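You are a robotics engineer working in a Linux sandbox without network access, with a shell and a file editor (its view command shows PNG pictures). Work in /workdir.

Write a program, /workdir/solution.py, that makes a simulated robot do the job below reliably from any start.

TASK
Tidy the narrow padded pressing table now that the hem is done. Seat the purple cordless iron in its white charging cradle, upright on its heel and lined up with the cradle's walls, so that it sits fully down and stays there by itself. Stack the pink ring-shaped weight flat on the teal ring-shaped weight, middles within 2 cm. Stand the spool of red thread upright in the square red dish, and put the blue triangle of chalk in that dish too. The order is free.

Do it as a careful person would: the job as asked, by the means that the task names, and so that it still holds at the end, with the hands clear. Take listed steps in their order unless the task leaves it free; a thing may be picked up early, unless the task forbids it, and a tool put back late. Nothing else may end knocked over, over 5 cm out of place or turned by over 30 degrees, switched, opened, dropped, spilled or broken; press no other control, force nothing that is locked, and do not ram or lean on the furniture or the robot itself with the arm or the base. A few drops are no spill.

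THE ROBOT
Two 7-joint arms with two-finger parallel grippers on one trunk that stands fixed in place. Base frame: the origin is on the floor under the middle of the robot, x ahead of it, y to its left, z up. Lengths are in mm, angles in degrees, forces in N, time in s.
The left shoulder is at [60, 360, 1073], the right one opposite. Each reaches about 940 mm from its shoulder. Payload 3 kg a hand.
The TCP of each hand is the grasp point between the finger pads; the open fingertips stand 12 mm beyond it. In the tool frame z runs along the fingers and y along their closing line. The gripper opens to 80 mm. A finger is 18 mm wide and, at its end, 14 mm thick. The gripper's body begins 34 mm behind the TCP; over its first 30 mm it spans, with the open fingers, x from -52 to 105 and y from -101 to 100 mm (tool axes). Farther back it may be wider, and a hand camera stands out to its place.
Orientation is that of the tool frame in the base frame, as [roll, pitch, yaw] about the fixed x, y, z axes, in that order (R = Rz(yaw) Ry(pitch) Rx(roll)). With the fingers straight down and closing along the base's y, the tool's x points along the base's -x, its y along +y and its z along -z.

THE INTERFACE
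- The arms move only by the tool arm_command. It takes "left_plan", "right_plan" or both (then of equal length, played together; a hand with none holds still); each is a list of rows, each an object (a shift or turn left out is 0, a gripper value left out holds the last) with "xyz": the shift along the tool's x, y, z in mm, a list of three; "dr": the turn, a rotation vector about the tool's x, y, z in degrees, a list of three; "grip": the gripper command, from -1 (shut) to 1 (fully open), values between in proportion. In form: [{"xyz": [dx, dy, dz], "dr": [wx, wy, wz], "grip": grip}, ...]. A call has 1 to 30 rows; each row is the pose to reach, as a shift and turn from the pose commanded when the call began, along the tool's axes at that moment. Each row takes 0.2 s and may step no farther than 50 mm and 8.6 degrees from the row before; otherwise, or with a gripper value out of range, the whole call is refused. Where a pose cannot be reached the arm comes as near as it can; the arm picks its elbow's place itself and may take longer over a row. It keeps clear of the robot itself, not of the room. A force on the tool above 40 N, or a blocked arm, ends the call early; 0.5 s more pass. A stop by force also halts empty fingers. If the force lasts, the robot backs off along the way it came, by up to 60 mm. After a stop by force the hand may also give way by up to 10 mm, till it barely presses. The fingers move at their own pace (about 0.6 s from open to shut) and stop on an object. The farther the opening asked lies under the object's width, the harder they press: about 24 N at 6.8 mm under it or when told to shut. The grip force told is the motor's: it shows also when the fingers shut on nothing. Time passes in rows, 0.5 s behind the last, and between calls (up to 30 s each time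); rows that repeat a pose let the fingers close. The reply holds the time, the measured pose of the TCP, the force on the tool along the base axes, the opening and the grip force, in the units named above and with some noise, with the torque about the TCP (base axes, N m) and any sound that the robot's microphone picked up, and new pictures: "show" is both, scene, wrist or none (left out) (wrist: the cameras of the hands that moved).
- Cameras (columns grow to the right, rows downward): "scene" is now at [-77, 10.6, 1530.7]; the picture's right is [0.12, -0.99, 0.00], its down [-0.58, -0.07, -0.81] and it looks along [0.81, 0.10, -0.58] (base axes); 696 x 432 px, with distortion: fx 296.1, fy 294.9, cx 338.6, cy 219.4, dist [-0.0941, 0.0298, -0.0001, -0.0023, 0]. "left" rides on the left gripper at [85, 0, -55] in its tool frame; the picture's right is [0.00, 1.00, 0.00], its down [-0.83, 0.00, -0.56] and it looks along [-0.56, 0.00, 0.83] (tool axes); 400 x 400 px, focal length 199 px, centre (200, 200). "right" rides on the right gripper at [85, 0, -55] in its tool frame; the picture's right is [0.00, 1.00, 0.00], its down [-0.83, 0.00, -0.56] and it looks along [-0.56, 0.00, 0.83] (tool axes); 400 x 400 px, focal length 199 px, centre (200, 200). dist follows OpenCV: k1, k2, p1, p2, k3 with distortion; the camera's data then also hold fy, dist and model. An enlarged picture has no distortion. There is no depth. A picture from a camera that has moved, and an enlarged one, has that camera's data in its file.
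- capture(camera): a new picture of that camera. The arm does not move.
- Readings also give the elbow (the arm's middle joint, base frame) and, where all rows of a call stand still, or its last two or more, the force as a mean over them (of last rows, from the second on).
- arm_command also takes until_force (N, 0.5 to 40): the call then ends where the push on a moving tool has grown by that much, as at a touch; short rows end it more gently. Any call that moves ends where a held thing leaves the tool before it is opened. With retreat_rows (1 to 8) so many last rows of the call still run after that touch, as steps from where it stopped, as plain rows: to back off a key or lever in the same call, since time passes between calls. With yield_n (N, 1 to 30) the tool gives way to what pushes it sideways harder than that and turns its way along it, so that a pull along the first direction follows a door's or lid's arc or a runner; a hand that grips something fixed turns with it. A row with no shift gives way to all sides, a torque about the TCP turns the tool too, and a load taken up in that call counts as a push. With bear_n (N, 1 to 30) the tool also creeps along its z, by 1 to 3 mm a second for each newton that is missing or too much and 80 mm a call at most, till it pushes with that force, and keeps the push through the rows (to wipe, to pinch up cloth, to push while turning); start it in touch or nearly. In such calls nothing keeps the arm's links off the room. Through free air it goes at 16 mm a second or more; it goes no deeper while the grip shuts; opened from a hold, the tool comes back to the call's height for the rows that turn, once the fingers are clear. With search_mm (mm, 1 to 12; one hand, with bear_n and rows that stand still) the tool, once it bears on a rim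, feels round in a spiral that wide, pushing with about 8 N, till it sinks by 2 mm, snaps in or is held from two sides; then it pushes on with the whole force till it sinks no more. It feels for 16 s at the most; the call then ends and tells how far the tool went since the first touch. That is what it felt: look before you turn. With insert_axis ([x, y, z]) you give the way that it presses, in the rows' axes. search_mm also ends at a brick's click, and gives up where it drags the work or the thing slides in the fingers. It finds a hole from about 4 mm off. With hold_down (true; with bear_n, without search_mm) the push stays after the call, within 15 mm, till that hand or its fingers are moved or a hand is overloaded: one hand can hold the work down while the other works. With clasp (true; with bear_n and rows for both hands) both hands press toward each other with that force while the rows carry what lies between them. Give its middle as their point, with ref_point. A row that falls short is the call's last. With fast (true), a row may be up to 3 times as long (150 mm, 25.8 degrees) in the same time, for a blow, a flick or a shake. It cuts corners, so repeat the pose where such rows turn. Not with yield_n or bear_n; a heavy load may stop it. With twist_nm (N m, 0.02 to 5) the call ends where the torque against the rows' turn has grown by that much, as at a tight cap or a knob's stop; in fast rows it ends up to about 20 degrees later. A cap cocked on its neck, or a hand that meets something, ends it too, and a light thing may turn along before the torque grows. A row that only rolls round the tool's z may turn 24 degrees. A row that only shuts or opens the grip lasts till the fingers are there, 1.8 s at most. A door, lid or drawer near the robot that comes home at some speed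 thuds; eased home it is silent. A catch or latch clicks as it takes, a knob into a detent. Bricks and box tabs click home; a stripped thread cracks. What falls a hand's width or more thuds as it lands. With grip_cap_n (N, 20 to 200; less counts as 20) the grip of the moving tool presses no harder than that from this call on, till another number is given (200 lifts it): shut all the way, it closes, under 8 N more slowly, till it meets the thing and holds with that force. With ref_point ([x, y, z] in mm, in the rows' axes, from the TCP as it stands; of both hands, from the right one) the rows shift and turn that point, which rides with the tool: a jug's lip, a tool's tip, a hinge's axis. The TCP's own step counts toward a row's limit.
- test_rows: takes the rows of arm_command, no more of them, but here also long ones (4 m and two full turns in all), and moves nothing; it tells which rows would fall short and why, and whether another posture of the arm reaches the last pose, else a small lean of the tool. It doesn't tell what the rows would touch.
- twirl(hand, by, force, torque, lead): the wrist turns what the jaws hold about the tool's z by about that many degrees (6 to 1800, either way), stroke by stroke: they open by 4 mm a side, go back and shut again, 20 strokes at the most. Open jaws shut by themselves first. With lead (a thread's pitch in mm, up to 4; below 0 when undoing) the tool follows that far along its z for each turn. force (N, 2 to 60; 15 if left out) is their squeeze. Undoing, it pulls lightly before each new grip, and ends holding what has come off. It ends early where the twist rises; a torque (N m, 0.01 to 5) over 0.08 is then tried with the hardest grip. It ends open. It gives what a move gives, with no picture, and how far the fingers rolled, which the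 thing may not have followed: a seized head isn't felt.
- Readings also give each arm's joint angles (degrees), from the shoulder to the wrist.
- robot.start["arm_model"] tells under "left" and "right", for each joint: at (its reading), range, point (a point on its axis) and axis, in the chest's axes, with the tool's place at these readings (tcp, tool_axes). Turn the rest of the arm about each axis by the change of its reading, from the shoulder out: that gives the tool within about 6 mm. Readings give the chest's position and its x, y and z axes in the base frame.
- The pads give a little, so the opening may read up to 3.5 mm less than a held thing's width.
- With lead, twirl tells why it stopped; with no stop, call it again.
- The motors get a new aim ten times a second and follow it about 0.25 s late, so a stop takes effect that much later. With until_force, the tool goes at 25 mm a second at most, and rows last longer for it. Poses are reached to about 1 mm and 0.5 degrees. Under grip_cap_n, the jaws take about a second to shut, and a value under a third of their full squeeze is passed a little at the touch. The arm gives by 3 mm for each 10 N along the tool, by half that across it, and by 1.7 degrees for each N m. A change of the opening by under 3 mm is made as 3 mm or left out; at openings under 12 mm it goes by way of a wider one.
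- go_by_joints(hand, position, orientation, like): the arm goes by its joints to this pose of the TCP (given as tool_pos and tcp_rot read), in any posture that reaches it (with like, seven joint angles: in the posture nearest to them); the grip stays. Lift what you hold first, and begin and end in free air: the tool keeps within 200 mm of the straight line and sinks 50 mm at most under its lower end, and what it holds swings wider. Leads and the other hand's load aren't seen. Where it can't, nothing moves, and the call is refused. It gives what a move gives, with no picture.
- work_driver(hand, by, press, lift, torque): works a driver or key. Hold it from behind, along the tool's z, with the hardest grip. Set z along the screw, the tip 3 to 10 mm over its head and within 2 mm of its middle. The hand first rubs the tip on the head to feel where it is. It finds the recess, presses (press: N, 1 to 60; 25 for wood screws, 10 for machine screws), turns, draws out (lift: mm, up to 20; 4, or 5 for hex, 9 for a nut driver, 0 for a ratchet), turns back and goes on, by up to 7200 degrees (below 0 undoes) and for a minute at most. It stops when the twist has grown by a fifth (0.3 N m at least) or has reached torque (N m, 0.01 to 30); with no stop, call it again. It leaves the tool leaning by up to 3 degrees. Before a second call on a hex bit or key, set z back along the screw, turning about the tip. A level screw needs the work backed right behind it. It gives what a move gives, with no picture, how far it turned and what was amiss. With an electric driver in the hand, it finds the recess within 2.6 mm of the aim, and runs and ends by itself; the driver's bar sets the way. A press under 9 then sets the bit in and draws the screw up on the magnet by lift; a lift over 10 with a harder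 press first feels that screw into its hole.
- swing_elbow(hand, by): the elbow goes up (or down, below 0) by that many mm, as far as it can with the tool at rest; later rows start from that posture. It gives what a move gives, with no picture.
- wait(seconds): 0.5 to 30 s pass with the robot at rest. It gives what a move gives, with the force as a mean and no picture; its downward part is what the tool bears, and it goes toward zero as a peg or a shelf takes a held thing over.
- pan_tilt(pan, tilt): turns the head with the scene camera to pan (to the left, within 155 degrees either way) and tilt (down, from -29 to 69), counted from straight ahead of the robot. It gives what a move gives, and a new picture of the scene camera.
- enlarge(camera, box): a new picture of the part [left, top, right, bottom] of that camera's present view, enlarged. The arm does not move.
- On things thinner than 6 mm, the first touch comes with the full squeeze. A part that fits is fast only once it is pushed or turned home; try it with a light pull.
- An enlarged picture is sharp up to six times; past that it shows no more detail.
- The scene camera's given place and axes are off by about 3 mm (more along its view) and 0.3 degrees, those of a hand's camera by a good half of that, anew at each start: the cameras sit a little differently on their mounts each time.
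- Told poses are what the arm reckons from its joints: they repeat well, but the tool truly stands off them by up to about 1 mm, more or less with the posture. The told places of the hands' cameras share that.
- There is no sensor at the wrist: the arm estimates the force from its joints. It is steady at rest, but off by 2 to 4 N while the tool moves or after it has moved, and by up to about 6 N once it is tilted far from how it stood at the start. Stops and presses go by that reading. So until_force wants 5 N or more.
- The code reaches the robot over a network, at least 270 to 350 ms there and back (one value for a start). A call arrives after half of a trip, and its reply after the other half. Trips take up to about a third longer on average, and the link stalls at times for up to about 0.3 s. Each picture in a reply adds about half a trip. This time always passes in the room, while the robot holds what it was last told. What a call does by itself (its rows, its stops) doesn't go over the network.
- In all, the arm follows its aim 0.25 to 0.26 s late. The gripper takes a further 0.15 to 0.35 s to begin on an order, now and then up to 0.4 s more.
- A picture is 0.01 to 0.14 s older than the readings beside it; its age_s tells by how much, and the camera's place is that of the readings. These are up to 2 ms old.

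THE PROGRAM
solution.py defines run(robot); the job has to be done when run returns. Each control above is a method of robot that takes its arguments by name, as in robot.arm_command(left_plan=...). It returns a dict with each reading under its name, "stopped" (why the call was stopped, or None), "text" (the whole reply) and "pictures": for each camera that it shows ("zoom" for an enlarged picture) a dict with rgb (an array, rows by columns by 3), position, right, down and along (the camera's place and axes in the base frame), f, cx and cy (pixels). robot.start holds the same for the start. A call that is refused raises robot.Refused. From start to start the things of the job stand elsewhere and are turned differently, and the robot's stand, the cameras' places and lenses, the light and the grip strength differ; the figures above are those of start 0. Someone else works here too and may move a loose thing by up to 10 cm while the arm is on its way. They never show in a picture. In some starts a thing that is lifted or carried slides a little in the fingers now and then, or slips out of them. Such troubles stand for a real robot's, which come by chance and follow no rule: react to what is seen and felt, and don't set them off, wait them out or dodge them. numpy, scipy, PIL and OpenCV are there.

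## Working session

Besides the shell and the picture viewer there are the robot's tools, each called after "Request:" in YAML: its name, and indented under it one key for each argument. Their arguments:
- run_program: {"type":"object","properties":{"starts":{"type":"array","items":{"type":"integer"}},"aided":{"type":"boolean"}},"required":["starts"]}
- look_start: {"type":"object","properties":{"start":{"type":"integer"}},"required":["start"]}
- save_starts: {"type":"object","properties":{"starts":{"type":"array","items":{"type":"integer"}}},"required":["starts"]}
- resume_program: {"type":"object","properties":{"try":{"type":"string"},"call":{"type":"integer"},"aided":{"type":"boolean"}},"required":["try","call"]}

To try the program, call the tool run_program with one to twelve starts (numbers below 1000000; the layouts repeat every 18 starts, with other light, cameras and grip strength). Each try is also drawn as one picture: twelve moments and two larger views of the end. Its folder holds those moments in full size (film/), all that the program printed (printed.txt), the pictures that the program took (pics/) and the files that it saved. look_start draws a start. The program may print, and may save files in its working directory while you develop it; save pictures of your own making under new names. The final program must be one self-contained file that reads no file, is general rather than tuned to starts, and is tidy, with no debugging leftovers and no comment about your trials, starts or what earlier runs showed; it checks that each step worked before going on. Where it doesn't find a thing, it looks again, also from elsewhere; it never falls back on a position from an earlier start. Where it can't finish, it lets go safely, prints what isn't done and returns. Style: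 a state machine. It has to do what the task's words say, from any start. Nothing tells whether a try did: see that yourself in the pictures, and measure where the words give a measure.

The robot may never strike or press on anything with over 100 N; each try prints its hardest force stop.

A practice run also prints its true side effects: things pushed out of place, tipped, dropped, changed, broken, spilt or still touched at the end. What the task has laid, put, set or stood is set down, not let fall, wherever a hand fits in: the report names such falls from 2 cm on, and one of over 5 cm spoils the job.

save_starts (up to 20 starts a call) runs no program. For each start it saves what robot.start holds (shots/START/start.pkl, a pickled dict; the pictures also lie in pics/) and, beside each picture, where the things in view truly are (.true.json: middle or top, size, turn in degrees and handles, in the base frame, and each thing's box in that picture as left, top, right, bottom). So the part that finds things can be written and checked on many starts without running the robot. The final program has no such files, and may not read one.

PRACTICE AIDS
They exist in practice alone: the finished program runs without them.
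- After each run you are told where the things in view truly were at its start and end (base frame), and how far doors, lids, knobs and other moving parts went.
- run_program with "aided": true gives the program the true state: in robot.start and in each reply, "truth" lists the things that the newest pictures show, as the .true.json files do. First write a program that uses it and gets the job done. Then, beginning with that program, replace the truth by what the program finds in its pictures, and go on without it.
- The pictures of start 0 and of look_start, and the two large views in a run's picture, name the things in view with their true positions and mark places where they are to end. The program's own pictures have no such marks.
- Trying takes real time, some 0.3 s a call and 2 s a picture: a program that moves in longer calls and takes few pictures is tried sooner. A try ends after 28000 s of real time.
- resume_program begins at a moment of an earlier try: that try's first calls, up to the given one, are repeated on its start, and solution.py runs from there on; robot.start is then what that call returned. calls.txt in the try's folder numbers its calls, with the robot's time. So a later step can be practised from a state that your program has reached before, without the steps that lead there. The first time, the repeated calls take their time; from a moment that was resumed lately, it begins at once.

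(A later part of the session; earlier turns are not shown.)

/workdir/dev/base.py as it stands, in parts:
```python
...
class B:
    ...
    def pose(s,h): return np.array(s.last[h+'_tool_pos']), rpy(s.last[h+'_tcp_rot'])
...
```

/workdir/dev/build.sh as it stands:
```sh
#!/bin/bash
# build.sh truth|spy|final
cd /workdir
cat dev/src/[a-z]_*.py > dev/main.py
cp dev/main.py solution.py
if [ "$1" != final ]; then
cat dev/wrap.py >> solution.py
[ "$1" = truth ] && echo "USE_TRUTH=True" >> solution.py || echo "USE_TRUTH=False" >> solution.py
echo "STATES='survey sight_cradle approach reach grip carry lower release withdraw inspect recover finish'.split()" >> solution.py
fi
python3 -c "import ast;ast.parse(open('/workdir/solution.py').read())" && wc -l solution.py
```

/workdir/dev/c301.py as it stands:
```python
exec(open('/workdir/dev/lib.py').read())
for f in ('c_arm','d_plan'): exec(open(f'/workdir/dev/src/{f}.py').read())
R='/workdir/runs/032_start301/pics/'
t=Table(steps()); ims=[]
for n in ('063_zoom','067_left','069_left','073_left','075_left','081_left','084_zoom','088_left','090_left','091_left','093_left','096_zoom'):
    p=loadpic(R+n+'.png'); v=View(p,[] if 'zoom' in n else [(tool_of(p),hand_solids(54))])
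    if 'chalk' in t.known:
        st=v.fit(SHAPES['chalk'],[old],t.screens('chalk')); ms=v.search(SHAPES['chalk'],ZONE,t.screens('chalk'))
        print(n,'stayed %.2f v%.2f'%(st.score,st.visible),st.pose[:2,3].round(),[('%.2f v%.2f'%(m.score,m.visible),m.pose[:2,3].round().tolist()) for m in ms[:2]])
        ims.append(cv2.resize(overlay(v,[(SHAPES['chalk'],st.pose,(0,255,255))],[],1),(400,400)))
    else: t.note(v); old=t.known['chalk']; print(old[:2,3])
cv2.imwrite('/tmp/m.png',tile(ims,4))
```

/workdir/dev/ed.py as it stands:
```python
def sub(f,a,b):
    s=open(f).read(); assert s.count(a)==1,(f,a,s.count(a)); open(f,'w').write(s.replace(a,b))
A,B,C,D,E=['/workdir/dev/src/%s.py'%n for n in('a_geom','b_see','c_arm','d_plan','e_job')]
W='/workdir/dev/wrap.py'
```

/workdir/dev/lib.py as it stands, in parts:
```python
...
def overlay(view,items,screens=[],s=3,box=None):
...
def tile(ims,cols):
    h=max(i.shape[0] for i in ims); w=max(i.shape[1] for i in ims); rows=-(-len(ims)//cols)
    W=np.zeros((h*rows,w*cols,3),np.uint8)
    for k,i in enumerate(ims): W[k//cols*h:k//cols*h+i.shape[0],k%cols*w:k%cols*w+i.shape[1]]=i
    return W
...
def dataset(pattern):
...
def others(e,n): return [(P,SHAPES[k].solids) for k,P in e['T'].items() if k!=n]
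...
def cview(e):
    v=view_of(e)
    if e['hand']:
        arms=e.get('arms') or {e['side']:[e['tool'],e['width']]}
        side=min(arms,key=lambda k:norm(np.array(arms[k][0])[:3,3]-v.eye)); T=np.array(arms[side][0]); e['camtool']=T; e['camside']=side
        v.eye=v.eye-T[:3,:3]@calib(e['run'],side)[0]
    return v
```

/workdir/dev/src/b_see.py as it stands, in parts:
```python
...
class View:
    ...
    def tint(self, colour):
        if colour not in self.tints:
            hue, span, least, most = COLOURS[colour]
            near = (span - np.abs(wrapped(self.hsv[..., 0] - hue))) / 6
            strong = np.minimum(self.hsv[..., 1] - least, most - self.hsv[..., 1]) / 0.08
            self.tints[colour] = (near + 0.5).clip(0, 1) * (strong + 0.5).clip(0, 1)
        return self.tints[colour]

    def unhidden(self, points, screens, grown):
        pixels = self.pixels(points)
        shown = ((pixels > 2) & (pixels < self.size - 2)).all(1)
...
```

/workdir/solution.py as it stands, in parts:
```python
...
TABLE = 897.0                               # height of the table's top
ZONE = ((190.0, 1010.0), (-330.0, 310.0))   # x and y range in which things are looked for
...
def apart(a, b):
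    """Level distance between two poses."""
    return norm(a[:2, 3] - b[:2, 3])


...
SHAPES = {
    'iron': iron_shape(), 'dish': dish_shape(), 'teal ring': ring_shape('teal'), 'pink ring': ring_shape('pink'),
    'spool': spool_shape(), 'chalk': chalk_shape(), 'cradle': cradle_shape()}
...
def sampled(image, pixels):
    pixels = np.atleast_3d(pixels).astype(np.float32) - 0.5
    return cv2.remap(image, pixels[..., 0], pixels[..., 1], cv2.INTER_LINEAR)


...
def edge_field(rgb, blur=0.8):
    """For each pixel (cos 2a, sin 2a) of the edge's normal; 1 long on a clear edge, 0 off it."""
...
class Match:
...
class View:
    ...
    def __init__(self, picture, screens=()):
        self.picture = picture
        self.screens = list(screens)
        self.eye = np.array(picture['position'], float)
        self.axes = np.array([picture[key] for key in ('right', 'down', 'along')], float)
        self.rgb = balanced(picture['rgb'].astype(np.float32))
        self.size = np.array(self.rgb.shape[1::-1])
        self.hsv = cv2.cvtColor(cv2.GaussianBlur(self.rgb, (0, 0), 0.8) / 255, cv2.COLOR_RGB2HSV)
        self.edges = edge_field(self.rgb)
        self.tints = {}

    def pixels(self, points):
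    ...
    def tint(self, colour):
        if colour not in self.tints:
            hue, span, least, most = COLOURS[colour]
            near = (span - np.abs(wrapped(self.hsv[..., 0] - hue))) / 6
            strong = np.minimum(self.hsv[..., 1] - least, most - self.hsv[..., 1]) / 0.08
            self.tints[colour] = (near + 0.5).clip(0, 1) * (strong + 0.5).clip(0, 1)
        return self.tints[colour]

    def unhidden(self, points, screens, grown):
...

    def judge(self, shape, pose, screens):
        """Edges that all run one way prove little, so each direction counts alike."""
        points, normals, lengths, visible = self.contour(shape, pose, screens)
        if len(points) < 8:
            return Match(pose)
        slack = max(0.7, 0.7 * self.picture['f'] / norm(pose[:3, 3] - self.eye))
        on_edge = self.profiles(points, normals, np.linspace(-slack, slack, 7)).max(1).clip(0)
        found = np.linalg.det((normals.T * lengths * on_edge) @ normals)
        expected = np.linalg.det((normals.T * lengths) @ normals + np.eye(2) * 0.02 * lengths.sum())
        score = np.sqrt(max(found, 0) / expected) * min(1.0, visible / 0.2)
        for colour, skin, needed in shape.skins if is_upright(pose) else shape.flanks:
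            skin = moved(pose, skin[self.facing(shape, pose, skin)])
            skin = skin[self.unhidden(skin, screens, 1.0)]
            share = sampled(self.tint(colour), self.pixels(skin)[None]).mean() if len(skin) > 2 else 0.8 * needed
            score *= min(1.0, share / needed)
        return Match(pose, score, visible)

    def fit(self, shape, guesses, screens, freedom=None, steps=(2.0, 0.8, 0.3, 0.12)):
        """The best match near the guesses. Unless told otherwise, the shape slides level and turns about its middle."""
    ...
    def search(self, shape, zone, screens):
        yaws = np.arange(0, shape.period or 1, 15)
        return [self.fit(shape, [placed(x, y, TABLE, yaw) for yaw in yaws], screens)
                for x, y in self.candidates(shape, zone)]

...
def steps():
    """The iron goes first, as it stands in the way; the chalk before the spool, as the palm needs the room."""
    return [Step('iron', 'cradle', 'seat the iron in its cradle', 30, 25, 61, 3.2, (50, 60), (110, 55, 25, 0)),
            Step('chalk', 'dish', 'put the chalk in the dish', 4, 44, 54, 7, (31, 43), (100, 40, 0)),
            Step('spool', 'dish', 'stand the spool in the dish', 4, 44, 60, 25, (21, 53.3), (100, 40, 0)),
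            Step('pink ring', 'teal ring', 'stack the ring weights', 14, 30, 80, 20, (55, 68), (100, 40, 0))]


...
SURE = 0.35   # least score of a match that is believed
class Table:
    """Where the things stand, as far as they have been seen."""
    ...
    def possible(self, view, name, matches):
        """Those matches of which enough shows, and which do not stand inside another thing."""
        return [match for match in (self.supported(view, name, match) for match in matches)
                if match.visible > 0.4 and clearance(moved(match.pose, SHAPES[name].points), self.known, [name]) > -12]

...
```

```bash
cd /workdir/dev; cp ../solution.py final_v1.py; rm -rf src_bak5; cp -r src src_bak5; python3 - <<'E'
exec(open('/workdir/dev/ed.py').read())
sub(B,'''        self.edges = edge_field(self.rgb)
''','''        self.edges = edge_field(self.rgb)
        self.burnt = np.float32(np.median(cv2.blur(picture['rgb'], (3, 3)), 2) > 246)   # too bright to show a hue
''')
sub(B,'''            skin = skin[self.unhidden(skin, screens, 1.0)]
            share = sampled(self.tint(colour), self.pixels(skin)[None]).mean() if len(skin) > 2 else 0.8 * needed
            score *= min(1.0, share / needed)
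        return Match(pose, score, visible)
''','''            score *= self.agreement(colour, skin[self.unhidden(skin, screens, 1.0)], needed)
        return Match(pose, score, visible)
''')
sub(B,'''    def judge(self, shape, pose, screens):''','''    def agreement(self, colour, points, needed, unknown=0.8):
        """1 if the needed share of the points shows the colour, else less."""
        if len(points) <= 2:
            return unknown
        pixels = self.pixels(points)[None]
        shown, burnt = sampled(self.tint(colour), pixels), sampled(self.burnt, pixels)
        return min(1.0, np.maximum(shown / needed, burnt * unknown).mean())

    def judge(self, shape, pose, screens):''')
E
OMP_NUM_THREADS=1 python3 c301.py
cat > evalburnt.py <<'E'
exec(open('/workdir/dev/case.py').read().split('if __name__')[0])
D=[e for p in ('019*','02[3-9]*','03[01]*') for e in dataset(p) if e['cam']!='scene']
print(len(D)); sel=[]
for e in D[::2]:
    im=cv2.imread(e['png']); b=(np.median(im[:int(im.shape[0]*.6):2,::2],2)>246).mean()
    if b>0.12: sel.append((b,e))
print(len(sel),len({e['run'] for b,e in sel})); sel=sel[::max(1,len(sel)//110)]; R=[]
for b,e in sel:
    v=cview(e); t=Table(steps()); t.known.update(e['T']); burnt=v.burnt
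    if e['own'] and e['thing']=='iron' and e['state'] in('reach','grip','carry','lower'): continue
    for n in ('chalk','pink ring','teal ring','spool','dish'):
        if n not in e['T'] or (e.get('held') is not None and e['thing']==n) or e['raw'][n].get('tilt',0)>5: continue
        sh=SHAPES[n]; T=e['T'][n].copy(); T[2,3]=TABLE+min((0,4,14,30),key=lambda h:abs(T[2,3]-TABLE-h)); sc=others(e,n); v.burnt=burnt
        m=v.fit(sh,[T],sc); far=[s for s in t.possible(v,n,v.search(sh,ZONE,sc)) if apart(s.pose,T)>25]
        f=max(far,key=lambda s:s.score) if far else Match(T); v.burnt=burnt*0
        R.append((n,e['run'],e['call'],m.visible,m.score,v.judge(sh,m.pose,sc).score,f.score,v.judge(sh,f.pose,sc).score if far else 0))
for n in ('chalk','pink ring','teal ring','spool','dish'):
    a=[r for r in R if r[0]==n]; g=np.array([r[4:6] for r in a if r[3]>0.6]); f=max(a,key=lambda r:r[6])
    print(n,len(g),'missed new/old',(g<SURE).sum(0),'false new %.2f old %.2f'%(f[6],max(r[7] for r in a)),f[1:3])
E
OMP_NUM_THREADS=1 timeout 560 python3 evalburnt.py
```

```text
[479.63408857 -46.        ]
067_left stayed 0.67 v1.00 [485. -54.] [('0.67 v1.00', [485.0, -54.0]), ('0.66 v1.00', [485.0, -54.0])]
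069_left stayed 0.65 v1.00 [485. -54.] [('0.66 v1.00', [485.0, -54.0]), ('0.26 v1.00', [479.0, -58.0])]
073_left stayed 0.06 v1.00 [472. -45.] [('0.48 v1.00', [421.0, -20.0]), ('0.36 v1.00', [421.0, -20.0])]
075_left stayed 0.03 v1.00 [486. -53.] [('0.60 v0.82', [422.0, -21.0]), ('0.00 v0.00', [764.0, -96.0])]
081_left stayed 0.04 v1.00 [484. -39.] [('0.36 v1.00', [420.0, -20.0]), ('0.00 v0.00', [604.0, 224.0])]
084_zoom stayed 0.00 v1.00 [486. -37.] [('0.52 v1.00', [415.0, -12.0]), ('0.53 v1.00', [415.0, -12.0])]
088_left stayed 0.01 v1.00 [481. -37.] [('0.42 v1.00', [420.0, -19.0]), ('0.17 v1.00', [413.0, -23.0])]
090_left stayed 0.04 v1.00 [476. -39.] [('0.45 v1.00', [420.0, -19.0]), ('0.31 v0.21', [510.0, -148.0])]
091_left stayed 0.06 v1.00 [476. -39.] [('0.41 v1.00', [420.0, -19.0]), ('0.32 v0.21', [510.0, -148.0])]
093_left stayed 0.00 v1.00 [476. -39.] [('0.60 v1.00', [420.0, -19.0]), ('0.45 v1.00', [419.0, -19.0])]
096_zoom stayed 0.00 v1.00 [491. -37.] [('0.53 v1.00', [415.0, -12.0]), ('0.53 v1.00', [415.0, -12.0])]
3653
69 13
chalk 6 missed new/old [1 2] false new 0.30 old 0.28 ('031_start214', 140)
pink ring 11 missed new/old [2 2] false new 0.31 old 0.08 ('025_start54', 25)
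teal ring 21 missed new/old [0 0] false new 0.32 old 0.32 ('030_start203', 94)
spool 12 missed new/old [0 0] false new 0.34 old 0.34 ('024_start54', 0)
dish 7 missed new/old [0 0] false new 0.55 old 0.54 ('031_start214', 140)
```

```bash
cd /workdir/dev; cat > falsecase.py <<'E'
exec(open('/workdir/dev/case.py').read().split('if __name__')[0])
ims=[]
for run,call,n in (('025_start54',25,'pink ring'),('031_start214',140,'dish')):
    e=[e for e in dataset(run) if e['call']==call][0]; v=cview(e); t=Table(steps()); t.known.update(e['T']); sh=SHAPES[n]; sc=others(e,n); T=e['T'][n]
    f=max([s for s in t.possible(v,n,v.search(sh,ZONE,sc)) if apart(s.pose,T)>25],key=lambda s:s.score)
    print(e['state'],f.score,f.visible,f.pose[:3,3],T[:3,3],e['inview'])
    ims.append(cv2.resize(overlay(v,[(sh,T,(0,255,0)),(sh,f.pose,(255,0,0))],sc,1),(600,600)))
cv2.imwrite('/tmp/m.png',tile(ims,2))
E
OMP_NUM_THREADS=1 python3 falsecase.py
```

```text
carry 0.31069171517912103 0.5555555555555556 [718.26636123 125.69375495 911.        ] [561.  80. 897.] ['chalk', 'iron', 'teal ring', 'spool', 'cradle', 'pink ring', 'dish']
inspect 0.5521584431018441 0.6538461538461539 [320.68  89.62 897.  ] [326.  42. 897.] ['cradle', 'chalk', 'teal ring', 'spool', 'pink ring', 'iron', 'dish']
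```

View /tmp/m.png

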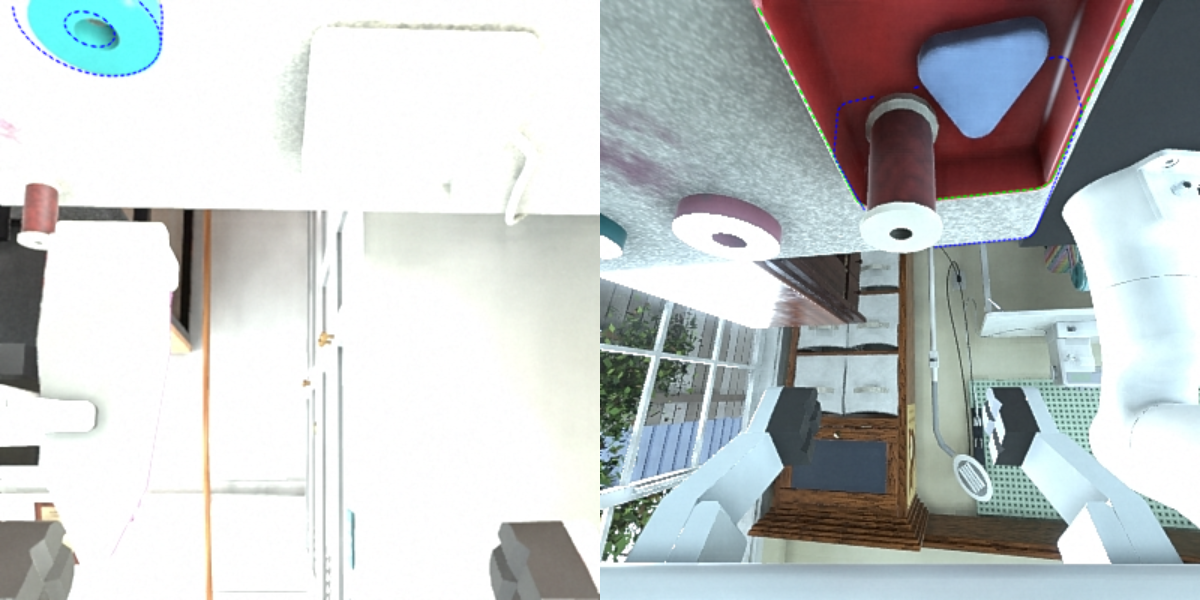

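```bash
cd /workdir/dev; cp src_bak5/b_see.py src/b_see.py; python3 - <<'E'
exec(open('/workdir/dev/ed.py').read())
sub(B,'''            self.tints[colour] = (near + 0.5).clip(0, 1) * (strong + 0.5).clip(0, 1)
''','''            self.tints[colour] = (near + 0.5).clip(0, 1) * (strong + 0.5).clip(0, 1)
            if colour == 'blue':   # the pale chalk burns out to white in bright light
                burnt = cv2.blur(self.picture['rgb'], (3, 3)).min(2) > 228
                self.tints[colour] = np.maximum(self.tints[colour], np.float32(0.5) * burnt)
''')
s=open('evalburnt.py').read()
s=s.replace("; burnt=v.burnt","").replace("; v.burnt=burnt*0","; v.tints.clear(); v.picture=dict(v.picture,rgb=v.picture['rgb']*0)").replace("; v.burnt=burnt\n","\n").replace("('chalk','pink ring','teal ring','spool','dish')","('chalk',)").replace("D[::2]","D").replace("b>0.12","b>0.03").replace("//110","//600")
s+="\nprint(sorted([(round(r[6],2),round(r[7],2),r[1],r[2]) for r in R])[-8:])\n"
open('evalburnt.py','w').write(s)
E
OMP_NUM_THREADS=1 python3 c301.py; OMP_NUM_THREADS=1 timeout 560 python3 evalburnt.py
```

```text
[479.63408857 -46.        ]
067_left stayed 0.67 v1.00 [485. -54.] [('0.67 v1.00', [485.0, -54.0]), ('0.66 v1.00', [485.0, -54.0])]
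069_left stayed 0.65 v1.00 [485. -54.] [('0.66 v1.00', [485.0, -54.0]), ('0.18 v0.77', [430.0, 56.0])]
073_left stayed 0.03 v1.00 [472. -45.] [('0.52 v1.00', [421.0, -20.0]), ('0.00 v0.00', [490.0, -150.0])]
075_left stayed 0.02 v1.00 [486. -53.] [('0.65 v0.82', [421.0, -21.0]), ('0.00 v0.00', [764.0, -96.0])]
081_left stayed 0.05 v1.00 [484. -39.] [('0.42 v1.00', [420.0, -20.0]), ('0.00 v0.00', [852.0, -60.0])]
084_zoom stayed 0.00 v1.00 [486. -37.] [('0.52 v1.00', [415.0, -12.0]), ('0.18 v1.00', [585.0, 211.0])]
088_left stayed 0.00 v1.00 [481. -37.] [('0.46 v1.00', [420.0, -19.0]), ('0.00 v0.00', [504.0, -150.0])]
090_left stayed 0.01 v1.00 [476. -39.] [('0.52 v1.00', [420.0, -19.0]), ('0.35 v0.21', [510.0, -148.0])]
091_left stayed 0.02 v1.00 [476. -39.] [('0.47 v1.00', [420.0, -19.0]), ('0.36 v0.21', [510.0, -148.0])]
093_left stayed 0.00 v1.00 [476. -39.] [('0.60 v1.00', [420.0, -19.0]), ('0.38 v0.29', [507.0, -162.0])]
096_zoom stayed 0.00 v1.00 [491. -37.] [('0.53 v1.00', [415.0, -12.0]), ('0.18 v1.00', [585.0, 211.0])]
```

```bash
cd /workdir/dev; sed -i 's#//600#//300#' evalburnt.py; OMP_NUM_THREADS=1 python3 -u evalburnt.py
```

```text
3653
1064 56
chalk 145 missed new/old [1 2] false new 0.41 old 0.41 ('031_start214', 38)
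[(np.float64(0.3), np.float64(0.28), '031_start214', 140), (np.float64(0.32), np.float64(0.32), '029_start204', 142), (np.float64(0.33), np.float64(0.33), '030_start204', 148), (np.float64(0.34), np.float64(0.0), '025_start128', 104), (np.float64(0.34), np.float64(0.34), '019_start35', 43), (np.float64(0.36), np.float64(0.36), '027_start64', 12), (np.float64(0.37), np.float64(0.37), '029_start208', 4), (np.float64(0.41), np.float64(0.41), '031_start214', 38)]
```

```bash
cd /workdir/dev; sed -i "s/(('025_start54',25,'pink ring'),('031_start214',140,'dish'))/(('025_start128',104,'chalk'),('031_start214',38,'chalk'))/" falsecase.py; OMP_NUM_THREADS=1 python3 falsecase.py
```

```text
reach 0.3398670701205938 0.5662650602409639 [762.74 111.78 897.  ] [302.42607444 -99.04236953 901.        ] ['teal ring', 'cradle', 'dish', 'chalk', 'iron', 'pink ring', 'spool']
inspect 0.4059166163809303 1.0 [788.96 258.78 897.  ] [315.10488899 121.40990581 897.        ] ['cradle', 'chalk', 'teal ring', 'spool', 'pink ring', 'iron', 'dish']
```

View /tmp/m.png

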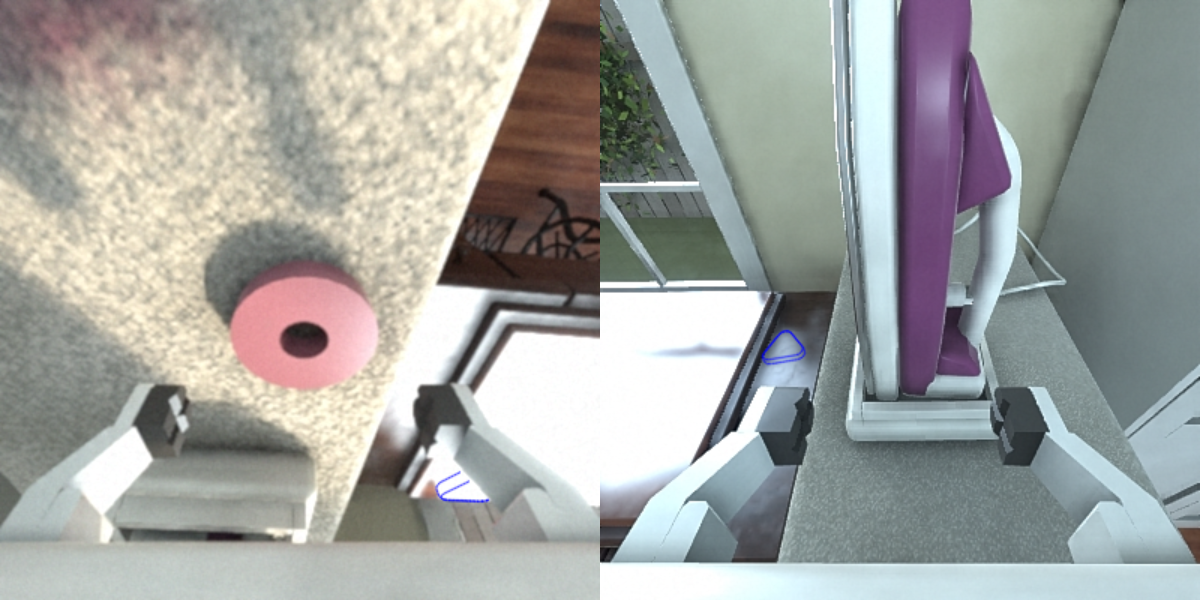

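```bash
cd /workdir; dev/build.sh final; diff solution.py dev/final_v1.py; df -h . | tail -1
```

```text
1206 solution.py
335,337d334
<             if colour == 'blue':   # the pale chalk burns out to white in bright light
<                 burnt = cv2.blur(self.picture['rgb'], (3, 3)).min(2) > 228
<                 self.tints[colour] = np.maximum(self.tints[colour], np.float32(0.5) * burnt)
/dev/vda        252G  3.4G   78G   5% /
```

Request:
run_program:
  starts: [312,313,314,315,316,317,318,319,320,321,322,323]

```text
start 312: the program ran to its end; ended at 225 s after 113 calls; force stops 0; side effects: none; picture: runs/033_start312/film.png
truly, at the start (base frame, mm): cordless iron middle [551.0, -21.0, 1022.0], turned -87.0 degrees; iron charging base top [746.0, 91.0, 927.0], turned -87.0 degrees; pattern weight middle [430.0, 152.0, 904.0], turned -153.0 degrees; pattern weight middle [616.0, 90.0, 904.0], turned 36.0 degrees; thread spool middle [471.0, 40.0, 923.0], turned -76.0 degrees; red sorting dish middle [289.0, 23.0, 909.0], turned 68.0 degrees; tailors chalk middle [270.0, 151.0, 901.0], turned -144.0 degrees; cordless iron heat dial middle [552.0, -36.0, 982.0], turned to 0.0 degrees (shut 0.0, open 180.0); thimble middle [283.0, -70.0, 909.0], turned -87.0 degrees; iron charging base middle [746.0, 91.0, 919.0], turned -87.0 degrees
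truly, at the end (base frame, mm): cordless iron middle [745.0, 88.0, 1052.0], turned -88.0 degrees; iron charging base top [746.0, 91.0, 927.0], turned -87.0 degrees; pattern weight middle [617.0, 95.0, 918.0], turned -158.0 degrees; pattern weight middle [616.0, 90.0, 904.0], turned 36.0 degrees; thread spool middle [265.0, 11.0, 927.0], turned -76.0 degrees; red sorting dish middle [289.0, 23.0, 909.0], turned 68.0 degrees; tailors chalk middle [298.0, 18.0, 905.0], turned 160.0 degrees; door magnet middle [790.0, -359.0, 1240.0], turned -87.0 degrees
truly, parts that move: cordless iron heat dial turns from 0 (shut) to 180 (open) degrees: 0 at the start, 0 to 0 on the way, 0 at the end; left leaf's pull-out prop slides from 0 (shut) to 160 (open) mm: 0 at the start, 0 to 0 on the way, 0 at the end; right leaf's pull-out prop slides from 0 (shut) to 160 (open) mm: 0 at the start, 0 to 0 on the way, 0 at the end; left table leaf turns from 0 (shut) to 90 (open) degrees: -0 at the start, -0 to -0 on the way, -0 at the end; treadle top right drawer slides from 0 (shut) to 240 (open) mm: 0 at the start, 0 to 0 on the way, 0 at the end; right table leaf turns from 0 (shut) to 90 (open) degrees: -0 at the start, -0 to -0 on the way, -0 at the end
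All done.

start 313: the program ran to its end; ended at 229 s after 112 calls; force stops 0; side effects: none; picture: runs/033_start313/film.png
truly, at the start (base frame, mm): cordless iron middle [546.0, -78.0, 1022.0], turned -87.0 degrees; iron charging base top [740.0, 35.0, 927.0], turned -87.0 degrees; pattern weight middle [410.0, -17.0, 904.0], turned -25.0 degrees; pattern weight middle [599.0, 101.0, 904.0], turned -43.0 degrees; thread spool middle [448.0, -126.0, 923.0], turned -170.0 degrees; red sorting dish middle [289.0, -22.0, 909.0], turned 28.0 degrees; tailors chalk middle [264.0, 72.0, 901.0], turned -178.0 degrees; door magnet middle [786.0, -415.0, 1240.0], turned -87.0 degrees; cordless iron heat dial middle [546.0, -93.0, 982.0], turned to 0.0 degrees (shut 0.0, open 180.0); iron charging base middle [740.0, 35.0, 919.0], turned -87.0 degrees
truly, at the end (base frame, mm): cordless iron middle [738.0, 30.0, 1052.0], turned -88.0 degrees; iron charging base top [740.0, 35.0, 927.0], turned -87.0 degrees; pattern weight middle [598.0, 100.0, 918.0], turned -45.0 degrees; pattern weight middle [599.0, 101.0, 904.0], turned -43.0 degrees; thread spool middle [295.0, 2.0, 927.0], turned 179.0 degrees; red sorting dish middle [289.0, -22.0, 909.0], turned 28.0 degrees; tailors chalk middle [278.0, -34.0, 905.0], turned 148.0 degrees; door magnet middle [786.0, -415.0, 1240.0], turned -87.0 degrees; thimble middle [278.0, -129.0, 909.0], turned -87.0 degrees
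truly, parts that move: cordless iron heat dial turns from 0 (shut) to 180 (open) degrees: 0 at the start, 0 to 0 on the way, 0 at the end; left leaf's pull-out prop slides from 0 (shut) to 160 (open) mm: 0 at the start, 0 to 0 on the way, 0 at the end; right leaf's pull-out prop slides from 0 (shut) to 160 (open) mm: 0 at the start, 0 to 0 on the way, 0 at the end; left table leaf turns from 0 (shut) to 90 (open) degrees: -0 at the start, -0 to -0 on the way, -0 at the end; treadle top right drawer slides from 0 (shut) to 240 (open) mm: 0 at the start, 0 to 0 on the way, 0 at the end
All done.

start 314: the program ran to its end; ended at 344 s after 173 calls; force stops 0; side effects: none; picture: runs/033_start314/film.png
truly, at the start (base frame, mm): cordless iron middle [577.0, -24.0, 1022.0], turned -87.0 degrees; iron charging base top [772.0, 89.0, 927.0], turned -87.0 degrees; pattern weight middle [408.0, 135.0, 904.0], turned 90.0 degrees; pattern weight middle [618.0, 118.0, 904.0], turned 62.0 degrees; thread spool middle [458.0, 17.0, 923.0], turned 16.0 degrees; red sorting dish middle [334.0, 28.0, 909.0], turned -87.0 degrees; tailors chalk middle [328.0, 140.0, 901.0], turned -99.0 degrees; cordless iron heat dial middle [578.0, -39.0, 982.0], turned to 0.0 degrees (shut 0.0, open 180.0); thimble middle [309.0, -74.0, 909.0], turned -87.0 degrees
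truly, at the end (base frame, mm): cordless iron middle [774.0, 85.0, 1052.0], turned -87.0 degrees; iron charging base top [772.0, 89.0, 927.0], turned -87.0 degrees; pattern weight middle [618.0, 118.0, 918.0], turned 91.0 degrees; pattern weight middle [618.0, 118.0, 904.0], turned 62.0 degrees; thread spool middle [356.0, 7.0, 927.0], turned 102.0 degrees; red sorting dish middle [334.0, 28.0, 909.0], turned -87.0 degrees; tailors chalk middle [325.0, 26.0, 905.0], turned -176.0 degrees; door magnet middle [817.0, -361.0, 1240.0], turned -87.0 degrees
truly, parts that move: cordless iron heat dial turns from 0 (shut) to 180 (open) degrees: 0 at the start, 0 to 0 on the way, 0 at the end; left leaf's pull-out prop slides from 0 (shut) to 160 (open) mm: 0 at the start, 0 to 0 on the way, 0 at the end; right leaf's pull-out prop slides from 0 (shut) to 160 (open) mm: 0 at the start, 0 to 0 on the way, 0 at the end; right table leaf turns from 0 (shut) to 90 (open) degrees: -0 at the start, -0 to -0 on the way, -0 at the end; left table leaf turns from 0 (shut) to 90 (open) degrees: -0 at the start, -0 to -0 on the way, -0 at the end; treadle top right drawer slides from 0 (shut) to 240 (open) mm: 0 at the start, 0 to 0 on the way, 0 at the end
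carry: no good hold on the chalk (opening 0 mm)
carry: no good hold on the spool (opening 0 mm)
carry: no good hold on the spool (opening 0 mm)
All done.

start 315: the program ran to its end; ended at 235 s after 118 calls; force stops 0; side effects: none; picture: runs/033_start315/film.png
truly, at the start (base frame, mm): cordless iron middle [605.0, -37.0, 1022.0], turned -86.0 degrees; iron charging base top [797.0, 81.0, 927.0], turned -86.0 degrees; pattern weight middle [484.0, 48.0, 904.0], turned 58.0 degrees; pattern weight middle [653.0, 75.0, 904.0], turned -101.0 degrees; thread spool middle [420.0, -88.0, 923.0], turned 169.0 degrees; red sorting dish middle [361.0, 7.0, 909.0], turned -86.0 degrees; tailors chalk middle [392.0, 137.0, 901.0], turned 97.0 degrees; cordless iron heat dial middle [606.0, -52.0, 982.0], turned to 0.0 degrees (shut 0.0, open 180.0); thimble middle [339.0, -95.0, 909.0], turned -86.0 degrees; iron charging base middle [797.0, 81.0, 919.0], turned -86.0 degrees
truly, at the end (base frame, mm): cordless iron middle [795.0, 79.0, 1052.0], turned -87.0 degrees; iron charging base top [797.0, 81.0, 927.0], turned -86.0 degrees; pattern weight middle [650.0, 76.0, 918.0], turned 78.0 degrees; pattern weight middle [653.0, 75.0, 904.0], turned -101.0 degrees; thread spool middle [377.0, 28.0, 927.0], turned 173.0 degrees; red sorting dish middle [361.0, 7.0, 909.0], turned -86.0 degrees; tailors chalk middle [347.0, -1.0, 905.0], turned 123.0 degrees; door magnet middle [855.0, -368.0, 1240.0], turned -86.0 degrees; thimble middle [339.0, -95.0, 909.0], turned -86.0 degrees
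truly, parts that move: cordless iron heat dial turns from 0 (shut) to 180 (open) degrees: 0 at the start, 0 to 0 on the way, 0 at the end; left leaf's pull-out prop slides from 0 (shut) to 160 (open) mm: 0 at the start, 0 to 0 on the way, 0 at the end; right leaf's pull-out prop slides from 0 (shut) to 160 (open) mm: 0 at the start, 0 to 0 on the way, 0 at the end; left table leaf turns from 0 (shut) to 90 (open) degrees: -0 at the start, -0 to -0 on the way, -0 at the end; treadle top right drawer slides from 0 (shut) to 240 (open) mm: 0 at the start, 0 to 0 on the way, 0 at the end; right table leaf turns from 0 (shut) to 90 (open) degrees: -0 at the start, -0 to -0 on the way, -0 at the end
All done.

start 316: the program ran to its end; ended at 214 s after 107 calls; force stops 0; side effects: none; picture: runs/033_start316/film.png
truly, at the start (base frame, mm): cordless iron middle [588.0, -18.0, 1022.0], turned -85.0 degrees; iron charging base top [779.0, 102.0, 927.0], turned -85.0 degrees; pattern weight middle [457.0, 115.0, 904.0], turned -85.0 degrees; pattern weight middle [548.0, 94.0, 904.0], turned 166.0 degrees; thread spool middle [462.0, 30.0, 923.0], turned -33.0 degrees; red sorting dish middle [344.0, 26.0, 909.0], turned -85.0 degrees; tailors chalk middle [354.0, 148.0, 901.0], turned 23.0 degrees; cordless iron heat dial middle [589.0, -32.0, 982.0], turned to 0.0 degrees (shut 0.0, open 180.0); thimble middle [322.0, -77.0, 909.0], turned -85.0 degrees
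truly, at the end (base frame, mm): cordless iron middle [778.0, 97.0, 1052.0], turned -86.0 degrees; iron charging base top [779.0, 102.0, 927.0], turned -85.0 degrees; pattern weight middle [548.0, 93.0, 918.0], turned -85.0 degrees; pattern weight middle [548.0, 94.0, 904.0], turned 166.0 degrees; thread spool middle [359.0, 45.0, 927.0], turned -29.0 degrees; red sorting dish middle [344.0, 26.0, 909.0], turned -85.0 degrees; tailors chalk middle [330.0, 24.0, 905.0], turned 5.0 degrees; door magnet middle [839.0, -347.0, 1240.0], turned -85.0 degrees
truly, parts that move: cordless iron heat dial turns from 0 (shut) to 180 (open) degrees: 0 at the start, 0 to 0 on the way, 0 at the end; left leaf's pull-out prop slides from 0 (shut) to 160 (open) mm: 0 at the start, 0 to 0 on the way, 0 at the end; right leaf's pull-out prop slides from 0 (shut) to 160 (open) mm: 0 at the start, 0 to 0 on the way, 0 at the end; left table leaf turns from 0 (shut) to 90 (open) degrees: -0 at the start, -0 to -0 on the way, -0 at the end; treadle top right drawer slides from 0 (shut) to 240 (open) mm: 0 at the start, 0 to 0 on the way, 0 at the end; right table leaf turns from 0 (shut) to 90 (open) degrees: -0 at the start, -0 to -0 on the way, -0 at the end
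All done.

start 317: the program ran to its end; ended at 222 s after 111 calls; force stops 0; side effects: none; picture: runs/033_start317/film.png
truly, at the start (base frame, mm): cordless iron middle [545.0, -9.0, 1022.0], turned -83.0 degrees; iron charging base top [732.0, 117.0, 927.0], turned -83.0 degrees; pattern weight middle [436.0, 73.0, 904.0], turned -174.0 degrees; pattern weight middle [547.0, 162.0, 904.0], turned -55.0 degrees; thread spool middle [448.0, -51.0, 923.0], turned 160.0 degrees; red sorting dish middle [343.0, 41.0, 909.0], turned -173.0 degrees; tailors chalk middle [352.0, 149.0, 901.0], turned -19.0 degrees; cordless iron heat dial middle [547.0, -24.0, 982.0], turned to 0.0 degrees (shut 0.0, open 180.0); iron charging base middle [732.0, 117.0, 919.0], turned -83.0 degrees; left locker left door middle [816.0, -351.0, 825.0], turned to 0.0 degrees (shut 0.0, open 100.0); thimble middle [281.0, -76.0, 909.0], turned -83.0 degrees
truly, at the end (base frame, mm): cordless iron middle [732.0, 113.0, 1052.0], turned -85.0 degrees; iron charging base top [732.0, 117.0, 927.0], turned -83.0 degrees; pattern weight middle [547.0, 162.0, 918.0], turned 136.0 degrees; pattern weight middle [547.0, 162.0, 904.0], turned -55.0 degrees; thread spool middle [360.0, 60.0, 927.0], turned 159.0 degrees; red sorting dish middle [343.0, 41.0, 909.0], turned -173.0 degrees; tailors chalk middle [332.0, 40.0, 905.0], turned 7.0 degrees; door magnet middle [807.0, -330.0, 1240.0], turned -83.0 degrees
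truly, parts that move: cordless iron heat dial turns from 0 (shut) to 180 (open) degrees: 0 at the start, 0 to 0 on the way, 0 at the end; left locker left door turns from 0 (shut) to 100 (open) degrees: 0 at the start, 0 to 0 on the way, 0 at the end; left leaf's pull-out prop slides from 0 (shut) to 160 (open) mm: 0 at the start, 0 to 0 on the way, 0 at the end; right leaf's pull-out prop slides from 0 (shut) to 160 (open) mm: 0 at the start, 0 to 0 on the way, 0 at the end; left table leaf turns from 0 (shut) to 90 (open) degrees: -0 at the start, -0 to -0 on the way, -0 at the end; treadle top right drawer slides from 0 (shut) to 240 (open) mm: 0 at the start, 0 to 0 on the way, 0 at the end
All done.

start 318: the program ran to its end; ended at 227 s after 113 calls; force stops 0; side effects: none; picture: runs/033_start318/film.png
truly, at the start (base frame, mm): cordless iron middle [550.0, -78.0, 1022.0], turned -94.0 degrees; iron charging base top [758.0, 10.0, 927.0], turned -94.0 degrees; pattern weight middle [429.0, 85.0, 904.0], turned -179.0 degrees; pattern weight middle [529.0, 33.0, 904.0], turned 19.0 degrees; thread spool middle [472.0, -44.0, 923.0], turned 73.0 degrees; red sorting dish middle [316.0, 3.0, 909.0], turned -94.0 degrees; tailors chalk middle [426.0, 7.0, 901.0], turned 84.0 degrees; cordless iron heat dial middle [549.0, -93.0, 982.0], turned to 0.0 degrees (shut 0.0, open 180.0); door magnet middle [748.0, -442.0, 1240.0], turned -94.0 degrees; iron charging base middle [758.0, 10.0, 919.0], turned -94.0 degrees; thimble middle [279.0, -95.0, 909.0], turned -94.0 degrees; left leaf's pull-out prop middle [626.0, -5.0, 834.0], slid to 0.0 (shut 0.0, open 160.0)
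truly, at the end (base frame, mm): cordless iron middle [758.0, 6.0, 1052.0], turned -95.0 degrees; iron charging base top [758.0, 10.0, 927.0], turned -94.0 degrees; pattern weight middle [529.0, 34.0, 918.0], turned -179.0 degrees; pattern weight middle [529.0, 33.0, 904.0], turned 19.0 degrees; thread spool middle [335.0, 21.0, 927.0], turned 68.0 degrees; red sorting dish middle [316.0, 3.0, 909.0], turned -94.0 degrees; tailors chalk middle [301.0, -2.0, 905.0], turned 116.0 degrees
truly, parts that move: cordless iron heat dial turns from 0 (shut) to 180 (open) degrees: 0 at the start, 0 to 0 on the way, 0 at the end; left leaf's pull-out prop slides from 0 (shut) to 160 (open) mm: 0 at the start, 0 to 0 on the way, 0 at the end; right leaf's pull-out prop slides from 0 (shut) to 160 (open) mm: 0 at the start, 0 to 0 on the way, 0 at the end; left table leaf turns from 0 (shut) to 90 (open) degrees: -0 at the start, -0 to -0 on the way, -0 at the end; treadle top right drawer slides from 0 (shut) to 240 (open) mm: 0 at the start, 0 to 0 on the way, 0 at the end; right table leaf turns from 0 (shut) to 90 (open) degrees: -0 at the start, -0 to -0 on the way, -0 at the end
All done.

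start 319: the program ran to its end; ended at 224 s after 113 calls; force stops 0; side effects: none; picture: runs/033_start319/film.png
truly, at the start (base frame, mm): cordless iron middle [565.0, -133.0, 1022.0], turned -94.0 degrees; iron charging base top [772.0, -43.0, 927.0], turned -94.0 degrees; pattern weight middle [477.0, 28.0, 904.0], turned -87.0 degrees; pattern weight middle [612.0, 27.0, 904.0], turned 170.0 degrees; thread spool middle [464.0, -132.0, 923.0], turned -28.0 degrees; red sorting dish middle [330.0, -55.0, 909.0], turned -94.0 degrees; tailors chalk middle [489.0, -55.0, 901.0], turned -86.0 degrees; cordless iron heat dial middle [564.0, -148.0, 982.0], turned to 0.0 degrees (shut 0.0, open 180.0); door magnet middle [766.0, -496.0, 1240.0], turned -94.0 degrees; iron charging base middle [772.0, -43.0, 919.0], turned -94.0 degrees; thimble middle [294.0, -153.0, 909.0], turned -94.0 degrees
truly, at the end (base frame, mm): cordless iron middle [771.0, -46.0, 1052.0], turned -95.0 degrees; iron charging base top [772.0, -43.0, 927.0], turned -94.0 degrees; pattern weight middle [613.0, 27.0, 918.0], turned -86.0 degrees; pattern weight middle [612.0, 27.0, 904.0], turned 170.0 degrees; thread spool middle [348.0, -37.0, 927.0], turned -31.0 degrees; red sorting dish middle [330.0, -55.0, 909.0], turned -94.0 degrees; tailors chalk middle [318.0, -55.0, 905.0], turned -4.0 degrees; thimble middle [294.0, -153.0, 909.0], turned -94.0 degrees
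truly, parts that move: cordless iron heat dial turns from 0 (shut) to 180 (open) degrees: 0 at the start, 0 to 0 on the way, 0 at the end; left leaf's pull-out prop slides from 0 (shut) to 160 (open) mm: 0 at the start, 0 to 0 on the way, 0 at the end; right leaf's pull-out prop slides from 0 (shut) to 160 (open) mm: 0 at the start, 0 to 0 on the way, 0 at the end; left table leaf turns from 0 (shut) to 90 (open) degrees: -0 at the start, -0 to -0 on the way, -0 at the end; right table leaf turns from 0 (shut) to 90 (open) degrees: -0 at the start, -0 to -0 on the way, -0 at the end; treadle top right drawer slides from 0 (shut) to 240 (open) mm: 0 at the start, 0 to 0 on the way, 0 at the end
All done.

start 320: the program ran to its end; ended at 235 s after 116 calls; force stops 0; side effects: none; picture: runs/033_start320/film.png
truly, at the start (base frame, mm): cordless iron middle [571.0, -88.0, 1022.0], turned -93.0 degrees; iron charging base top [776.0, 4.0, 927.0], turned -93.0 degrees; pattern weight middle [495.0, 79.0, 904.0], turned -174.0 degrees; pattern weight middle [652.0, 84.0, 904.0], turned -36.0 degrees; thread spool middle [435.0, -64.0, 923.0], turned 53.0 degrees; red sorting dish middle [342.0, -17.0, 909.0], turned -155.0 degrees; tailors chalk middle [343.0, 88.0, 901.0], turned -93.0 degrees; cordless iron heat dial middle [570.0, -103.0, 982.0], turned to 0.0 degrees (shut 0.0, open 180.0); iron charging base middle [776.0, 4.0, 919.0], turned -93.0 degrees; thimble middle [299.0, -110.0, 909.0], turned -93.0 degrees
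truly, at the end (base frame, mm): cordless iron middle [774.0, 1.0, 1052.0], turned -94.0 degrees; iron charging base top [776.0, 4.0, 927.0], turned -93.0 degrees; pattern weight middle [653.0, 84.0, 918.0], turned -174.0 degrees; pattern weight middle [652.0, 84.0, 904.0], turned -36.0 degrees; thread spool middle [332.0, -43.0, 927.0], turned 88.0 degrees; red sorting dish middle [342.0, -16.0, 909.0], turned -155.0 degrees; tailors chalk middle [351.0, -6.0, 905.0], turned -35.0 degrees; door magnet middle [775.0, -449.0, 1240.0], turned -93.0 degrees; thimble middle [299.0, -110.0, 909.0], turned -93.0 degrees
truly, parts that move: cordless iron heat dial turns from 0 (shut) to 180 (open) degrees: 0 at the start, 0 to 0 on the way, 0 at the end; left leaf's pull-out prop slides from 0 (shut) to 160 (open) mm: 0 at the start, 0 to 0 on the way, 0 at the end; right leaf's pull-out prop slides from 0 (shut) to 160 (open) mm: 0 at the start, 0 to 0 on the way, 0 at the end; left table leaf turns from 0 (shut) to 90 (open) degrees: -0 at the start, -0 to -0 on the way, -0 at the end; treadle top right drawer slides from 0 (shut) to 240 (open) mm: 0 at the start, 0 to 0 on the way, 0 at the end
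All done.

start 321: the program ran to its end; ended at 266 s after 128 calls; force stops 0; side effects: none; picture: runs/033_start321/film.png
truly, at the start (base frame, mm): cordless iron middle [672.0, -93.0, 1022.0], turned -91.0 degrees; iron charging base top [874.0, 7.0, 927.0], turned -91.0 degrees; pattern weight middle [590.0, 56.0, 904.0], turned 169.0 degrees; pattern weight middle [747.0, 58.0, 904.0], turned 116.0 degrees; thread spool middle [436.0, -128.0, 923.0], turned 88.0 degrees; red sorting dish middle [433.0, -26.0, 909.0], turned -91.0 degrees; tailors chalk middle [465.0, 99.0, 901.0], turned 92.0 degrees; cordless iron heat dial middle [672.0, -108.0, 982.0], turned to 0.0 degrees (shut 0.0, open 180.0); thimble middle [402.0, -126.0, 909.0], turned -91.0 degrees; door magnet middle [891.0, -445.0, 1240.0], turned -91.0 degrees; iron charging base middle [874.0, 7.0, 919.0], turned -91.0 degrees
truly, at the end (base frame, mm): cordless iron middle [871.0, 5.0, 1052.0], turned -93.0 degrees; iron charging base top [874.0, 7.0, 927.0], turned -91.0 degrees; pattern weight middle [746.0, 58.0, 918.0], turned 169.0 degrees; pattern weight middle [747.0, 58.0, 904.0], turned 116.0 degrees; thread spool middle [452.0, -48.0, 927.0], turned 83.0 degrees; red sorting dish middle [434.0, -26.0, 909.0], turned -91.0 degrees; tailors chalk middle [429.0, -13.0, 905.0], turned 28.0 degrees; thimble middle [402.0, -126.0, 909.0], turned -91.0 degrees
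truly, parts that move: cordless iron heat dial turns from 0 (shut) to 180 (open) degrees: 0 at the start, 0 to 0 on the way, 0 at the end; left leaf's pull-out prop slides from 0 (shut) to 160 (open) mm: 0 at the start, 0 to 0 on the way, 0 at the end; right leaf's pull-out prop slides from 0 (shut) to 160 (open) mm: 0 at the start, 0 to 0 on the way, 0 at the end; left table leaf turns from 0 (shut) to 90 (open) degrees: -0 at the start, -0 to -0 on the way, -0 at the end; treadle top right drawer slides from 0 (shut) to 240 (open) mm: 0 at the start, 0 to 0 on the way, 0 at the end; right table leaf turns from 0 (shut) to 90 (open) degrees: -0 at the start, -0 to -0 on the way, -0 at the end
All done.

start 322: the program ran to its end; ended at 258 s after 126 calls; force stops 0; side effects: none; picture: runs/033_start322/film.png
truly, at the start (base frame, mm): cordless iron middle [570.0, -3.0, 1022.0], turned -86.0 degrees; iron charging base top [762.0, 114.0, 927.0], turned -86.0 degrees; pattern weight middle [468.0, 132.0, 904.0], turned -14.0 degrees; pattern weight middle [580.0, 117.0, 904.0], turned -21.0 degrees; thread spool middle [483.0, 11.0, 923.0], turned -86.0 degrees; red sorting dish middle [326.0, 43.0, 909.0], turned -86.0 degrees; tailors chalk middle [316.0, 125.0, 901.0], turned -14.0 degrees; cordless iron heat dial middle [571.0, -18.0, 982.0], turned to 0.0 degrees (shut 0.0, open 180.0); iron charging base middle [762.0, 114.0, 919.0], turned -86.0 degrees; thimble middle [303.0, -59.0, 909.0], turned -86.0 degrees
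truly, at the end (base frame, mm): cordless iron middle [761.0, 110.0, 1052.0], turned -86.0 degrees; iron charging base top [762.0, 114.0, 927.0], turned -86.0 degrees; pattern weight middle [581.0, 116.0, 918.0], turned -14.0 degrees; pattern weight middle [580.0, 117.0, 904.0], turned -21.0 degrees; thread spool middle [344.0, 62.0, 927.0], turned -79.0 degrees; red sorting dish middle [326.0, 43.0, 909.0], turned -86.0 degrees; tailors chalk middle [319.0, 37.0, 905.0], turned -116.0 degrees; door magnet middle [818.0, -335.0, 1240.0], turned -86.0 degrees
truly, parts that move: cordless iron heat dial turns from 0 (shut) to 180 (open) degrees: 0 at the start, 0 to 0 on the way, 0 at the end; left leaf's pull-out prop slides from 0 (shut) to 160 (open) mm: 0 at the start, 0 to 0 on the way, 0 at the end; right leaf's pull-out prop slides from 0 (shut) to 160 (open) mm: 0 at the start, 0 to 0 on the way, 0 at the end; left table leaf turns from 0 (shut) to 90 (open) degrees: -0 at the start, -0 to -0 on the way, -0 at the end; treadle top right drawer slides from 0 (shut) to 240 (open) mm: 0 at the start, 0 to 0 on the way, 0 at the end; right table leaf turns from 0 (shut) to 90 (open) degrees: -0 at the start, -0 to -0 on the way, -0 at the end
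carry: no good hold on the spool (opening 0 mm)
All done.

start 323: the program ran to its end; ended at 239 s after 124 calls; force stops 0; side effects: none; picture: runs/033_start323/film.png
truly, at the start (base frame, mm): cordless iron middle [621.0, -80.0, 1022.0], turned -87.0 degrees; iron charging base top [816.0, 33.0, 927.0], turned -87.0 degrees; pattern weight middle [565.0, 53.0, 904.0], turned 72.0 degrees; pattern weight middle [677.0, 69.0, 904.0], turned -98.0 degrees; thread spool middle [537.0, -60.0, 923.0], turned -9.0 degrees; red sorting dish middle [378.0, -29.0, 909.0], turned -87.0 degrees; tailors chalk middle [341.0, 94.0, 901.0], turned -69.0 degrees; cordless iron heat dial middle [622.0, -95.0, 982.0], turned to 0.0 degrees (shut 0.0, open 180.0); thimble middle [353.0, -130.0, 909.0], turned -87.0 degrees; iron charging base middle [816.0, 33.0, 919.0], turned -87.0 degrees
truly, at the end (base frame, mm): cordless iron middle [815.0, 30.0, 1052.0], turned -87.0 degrees; iron charging base top [816.0, 33.0, 927.0], turned -87.0 degrees; pattern weight middle [677.0, 69.0, 918.0], turned 69.0 degrees; pattern weight middle [677.0, 69.0, 904.0], turned -98.0 degrees; thread spool middle [396.0, -9.0, 927.0], turned -4.0 degrees; red sorting dish middle [379.0, -29.0, 909.0], turned -87.0 degrees; tailors chalk middle [372.0, -34.0, 905.0], turned -116.0 degrees; thimble middle [353.0, -130.0, 909.0], turned -87.0 degrees; door magnet middle [862.0, -417.0, 1240.0], turned -87.0 degrees
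truly, parts that move: cordless iron heat dial turns from 0 (shut) to 180 (open) degrees: 0 at the start, 0 to 0 on the way, 0 at the end; left leaf's pull-out prop slides from 0 (shut) to 160 (open) mm: 0 at the start, 0 to 0 on the way, 0 at the end; right leaf's pull-out prop slides from 0 (shut) to 160 (open) mm: 0 at the start, 0 to 0 on the way, 0 at the end; left table leaf turns from 0 (shut) to 90 (open) degrees: -0 at the start, -0 to -0 on the way, -0 at the end; treadle top right drawer slides from 0 (shut) to 240 (open) mm: 0 at the start, 0 to 0 on the way, 0 at the end; right table leaf turns from 0 (shut) to 90 (open) degrees: -0 at the start, -0 to -0 on the way, -0 at the end
All done.
```

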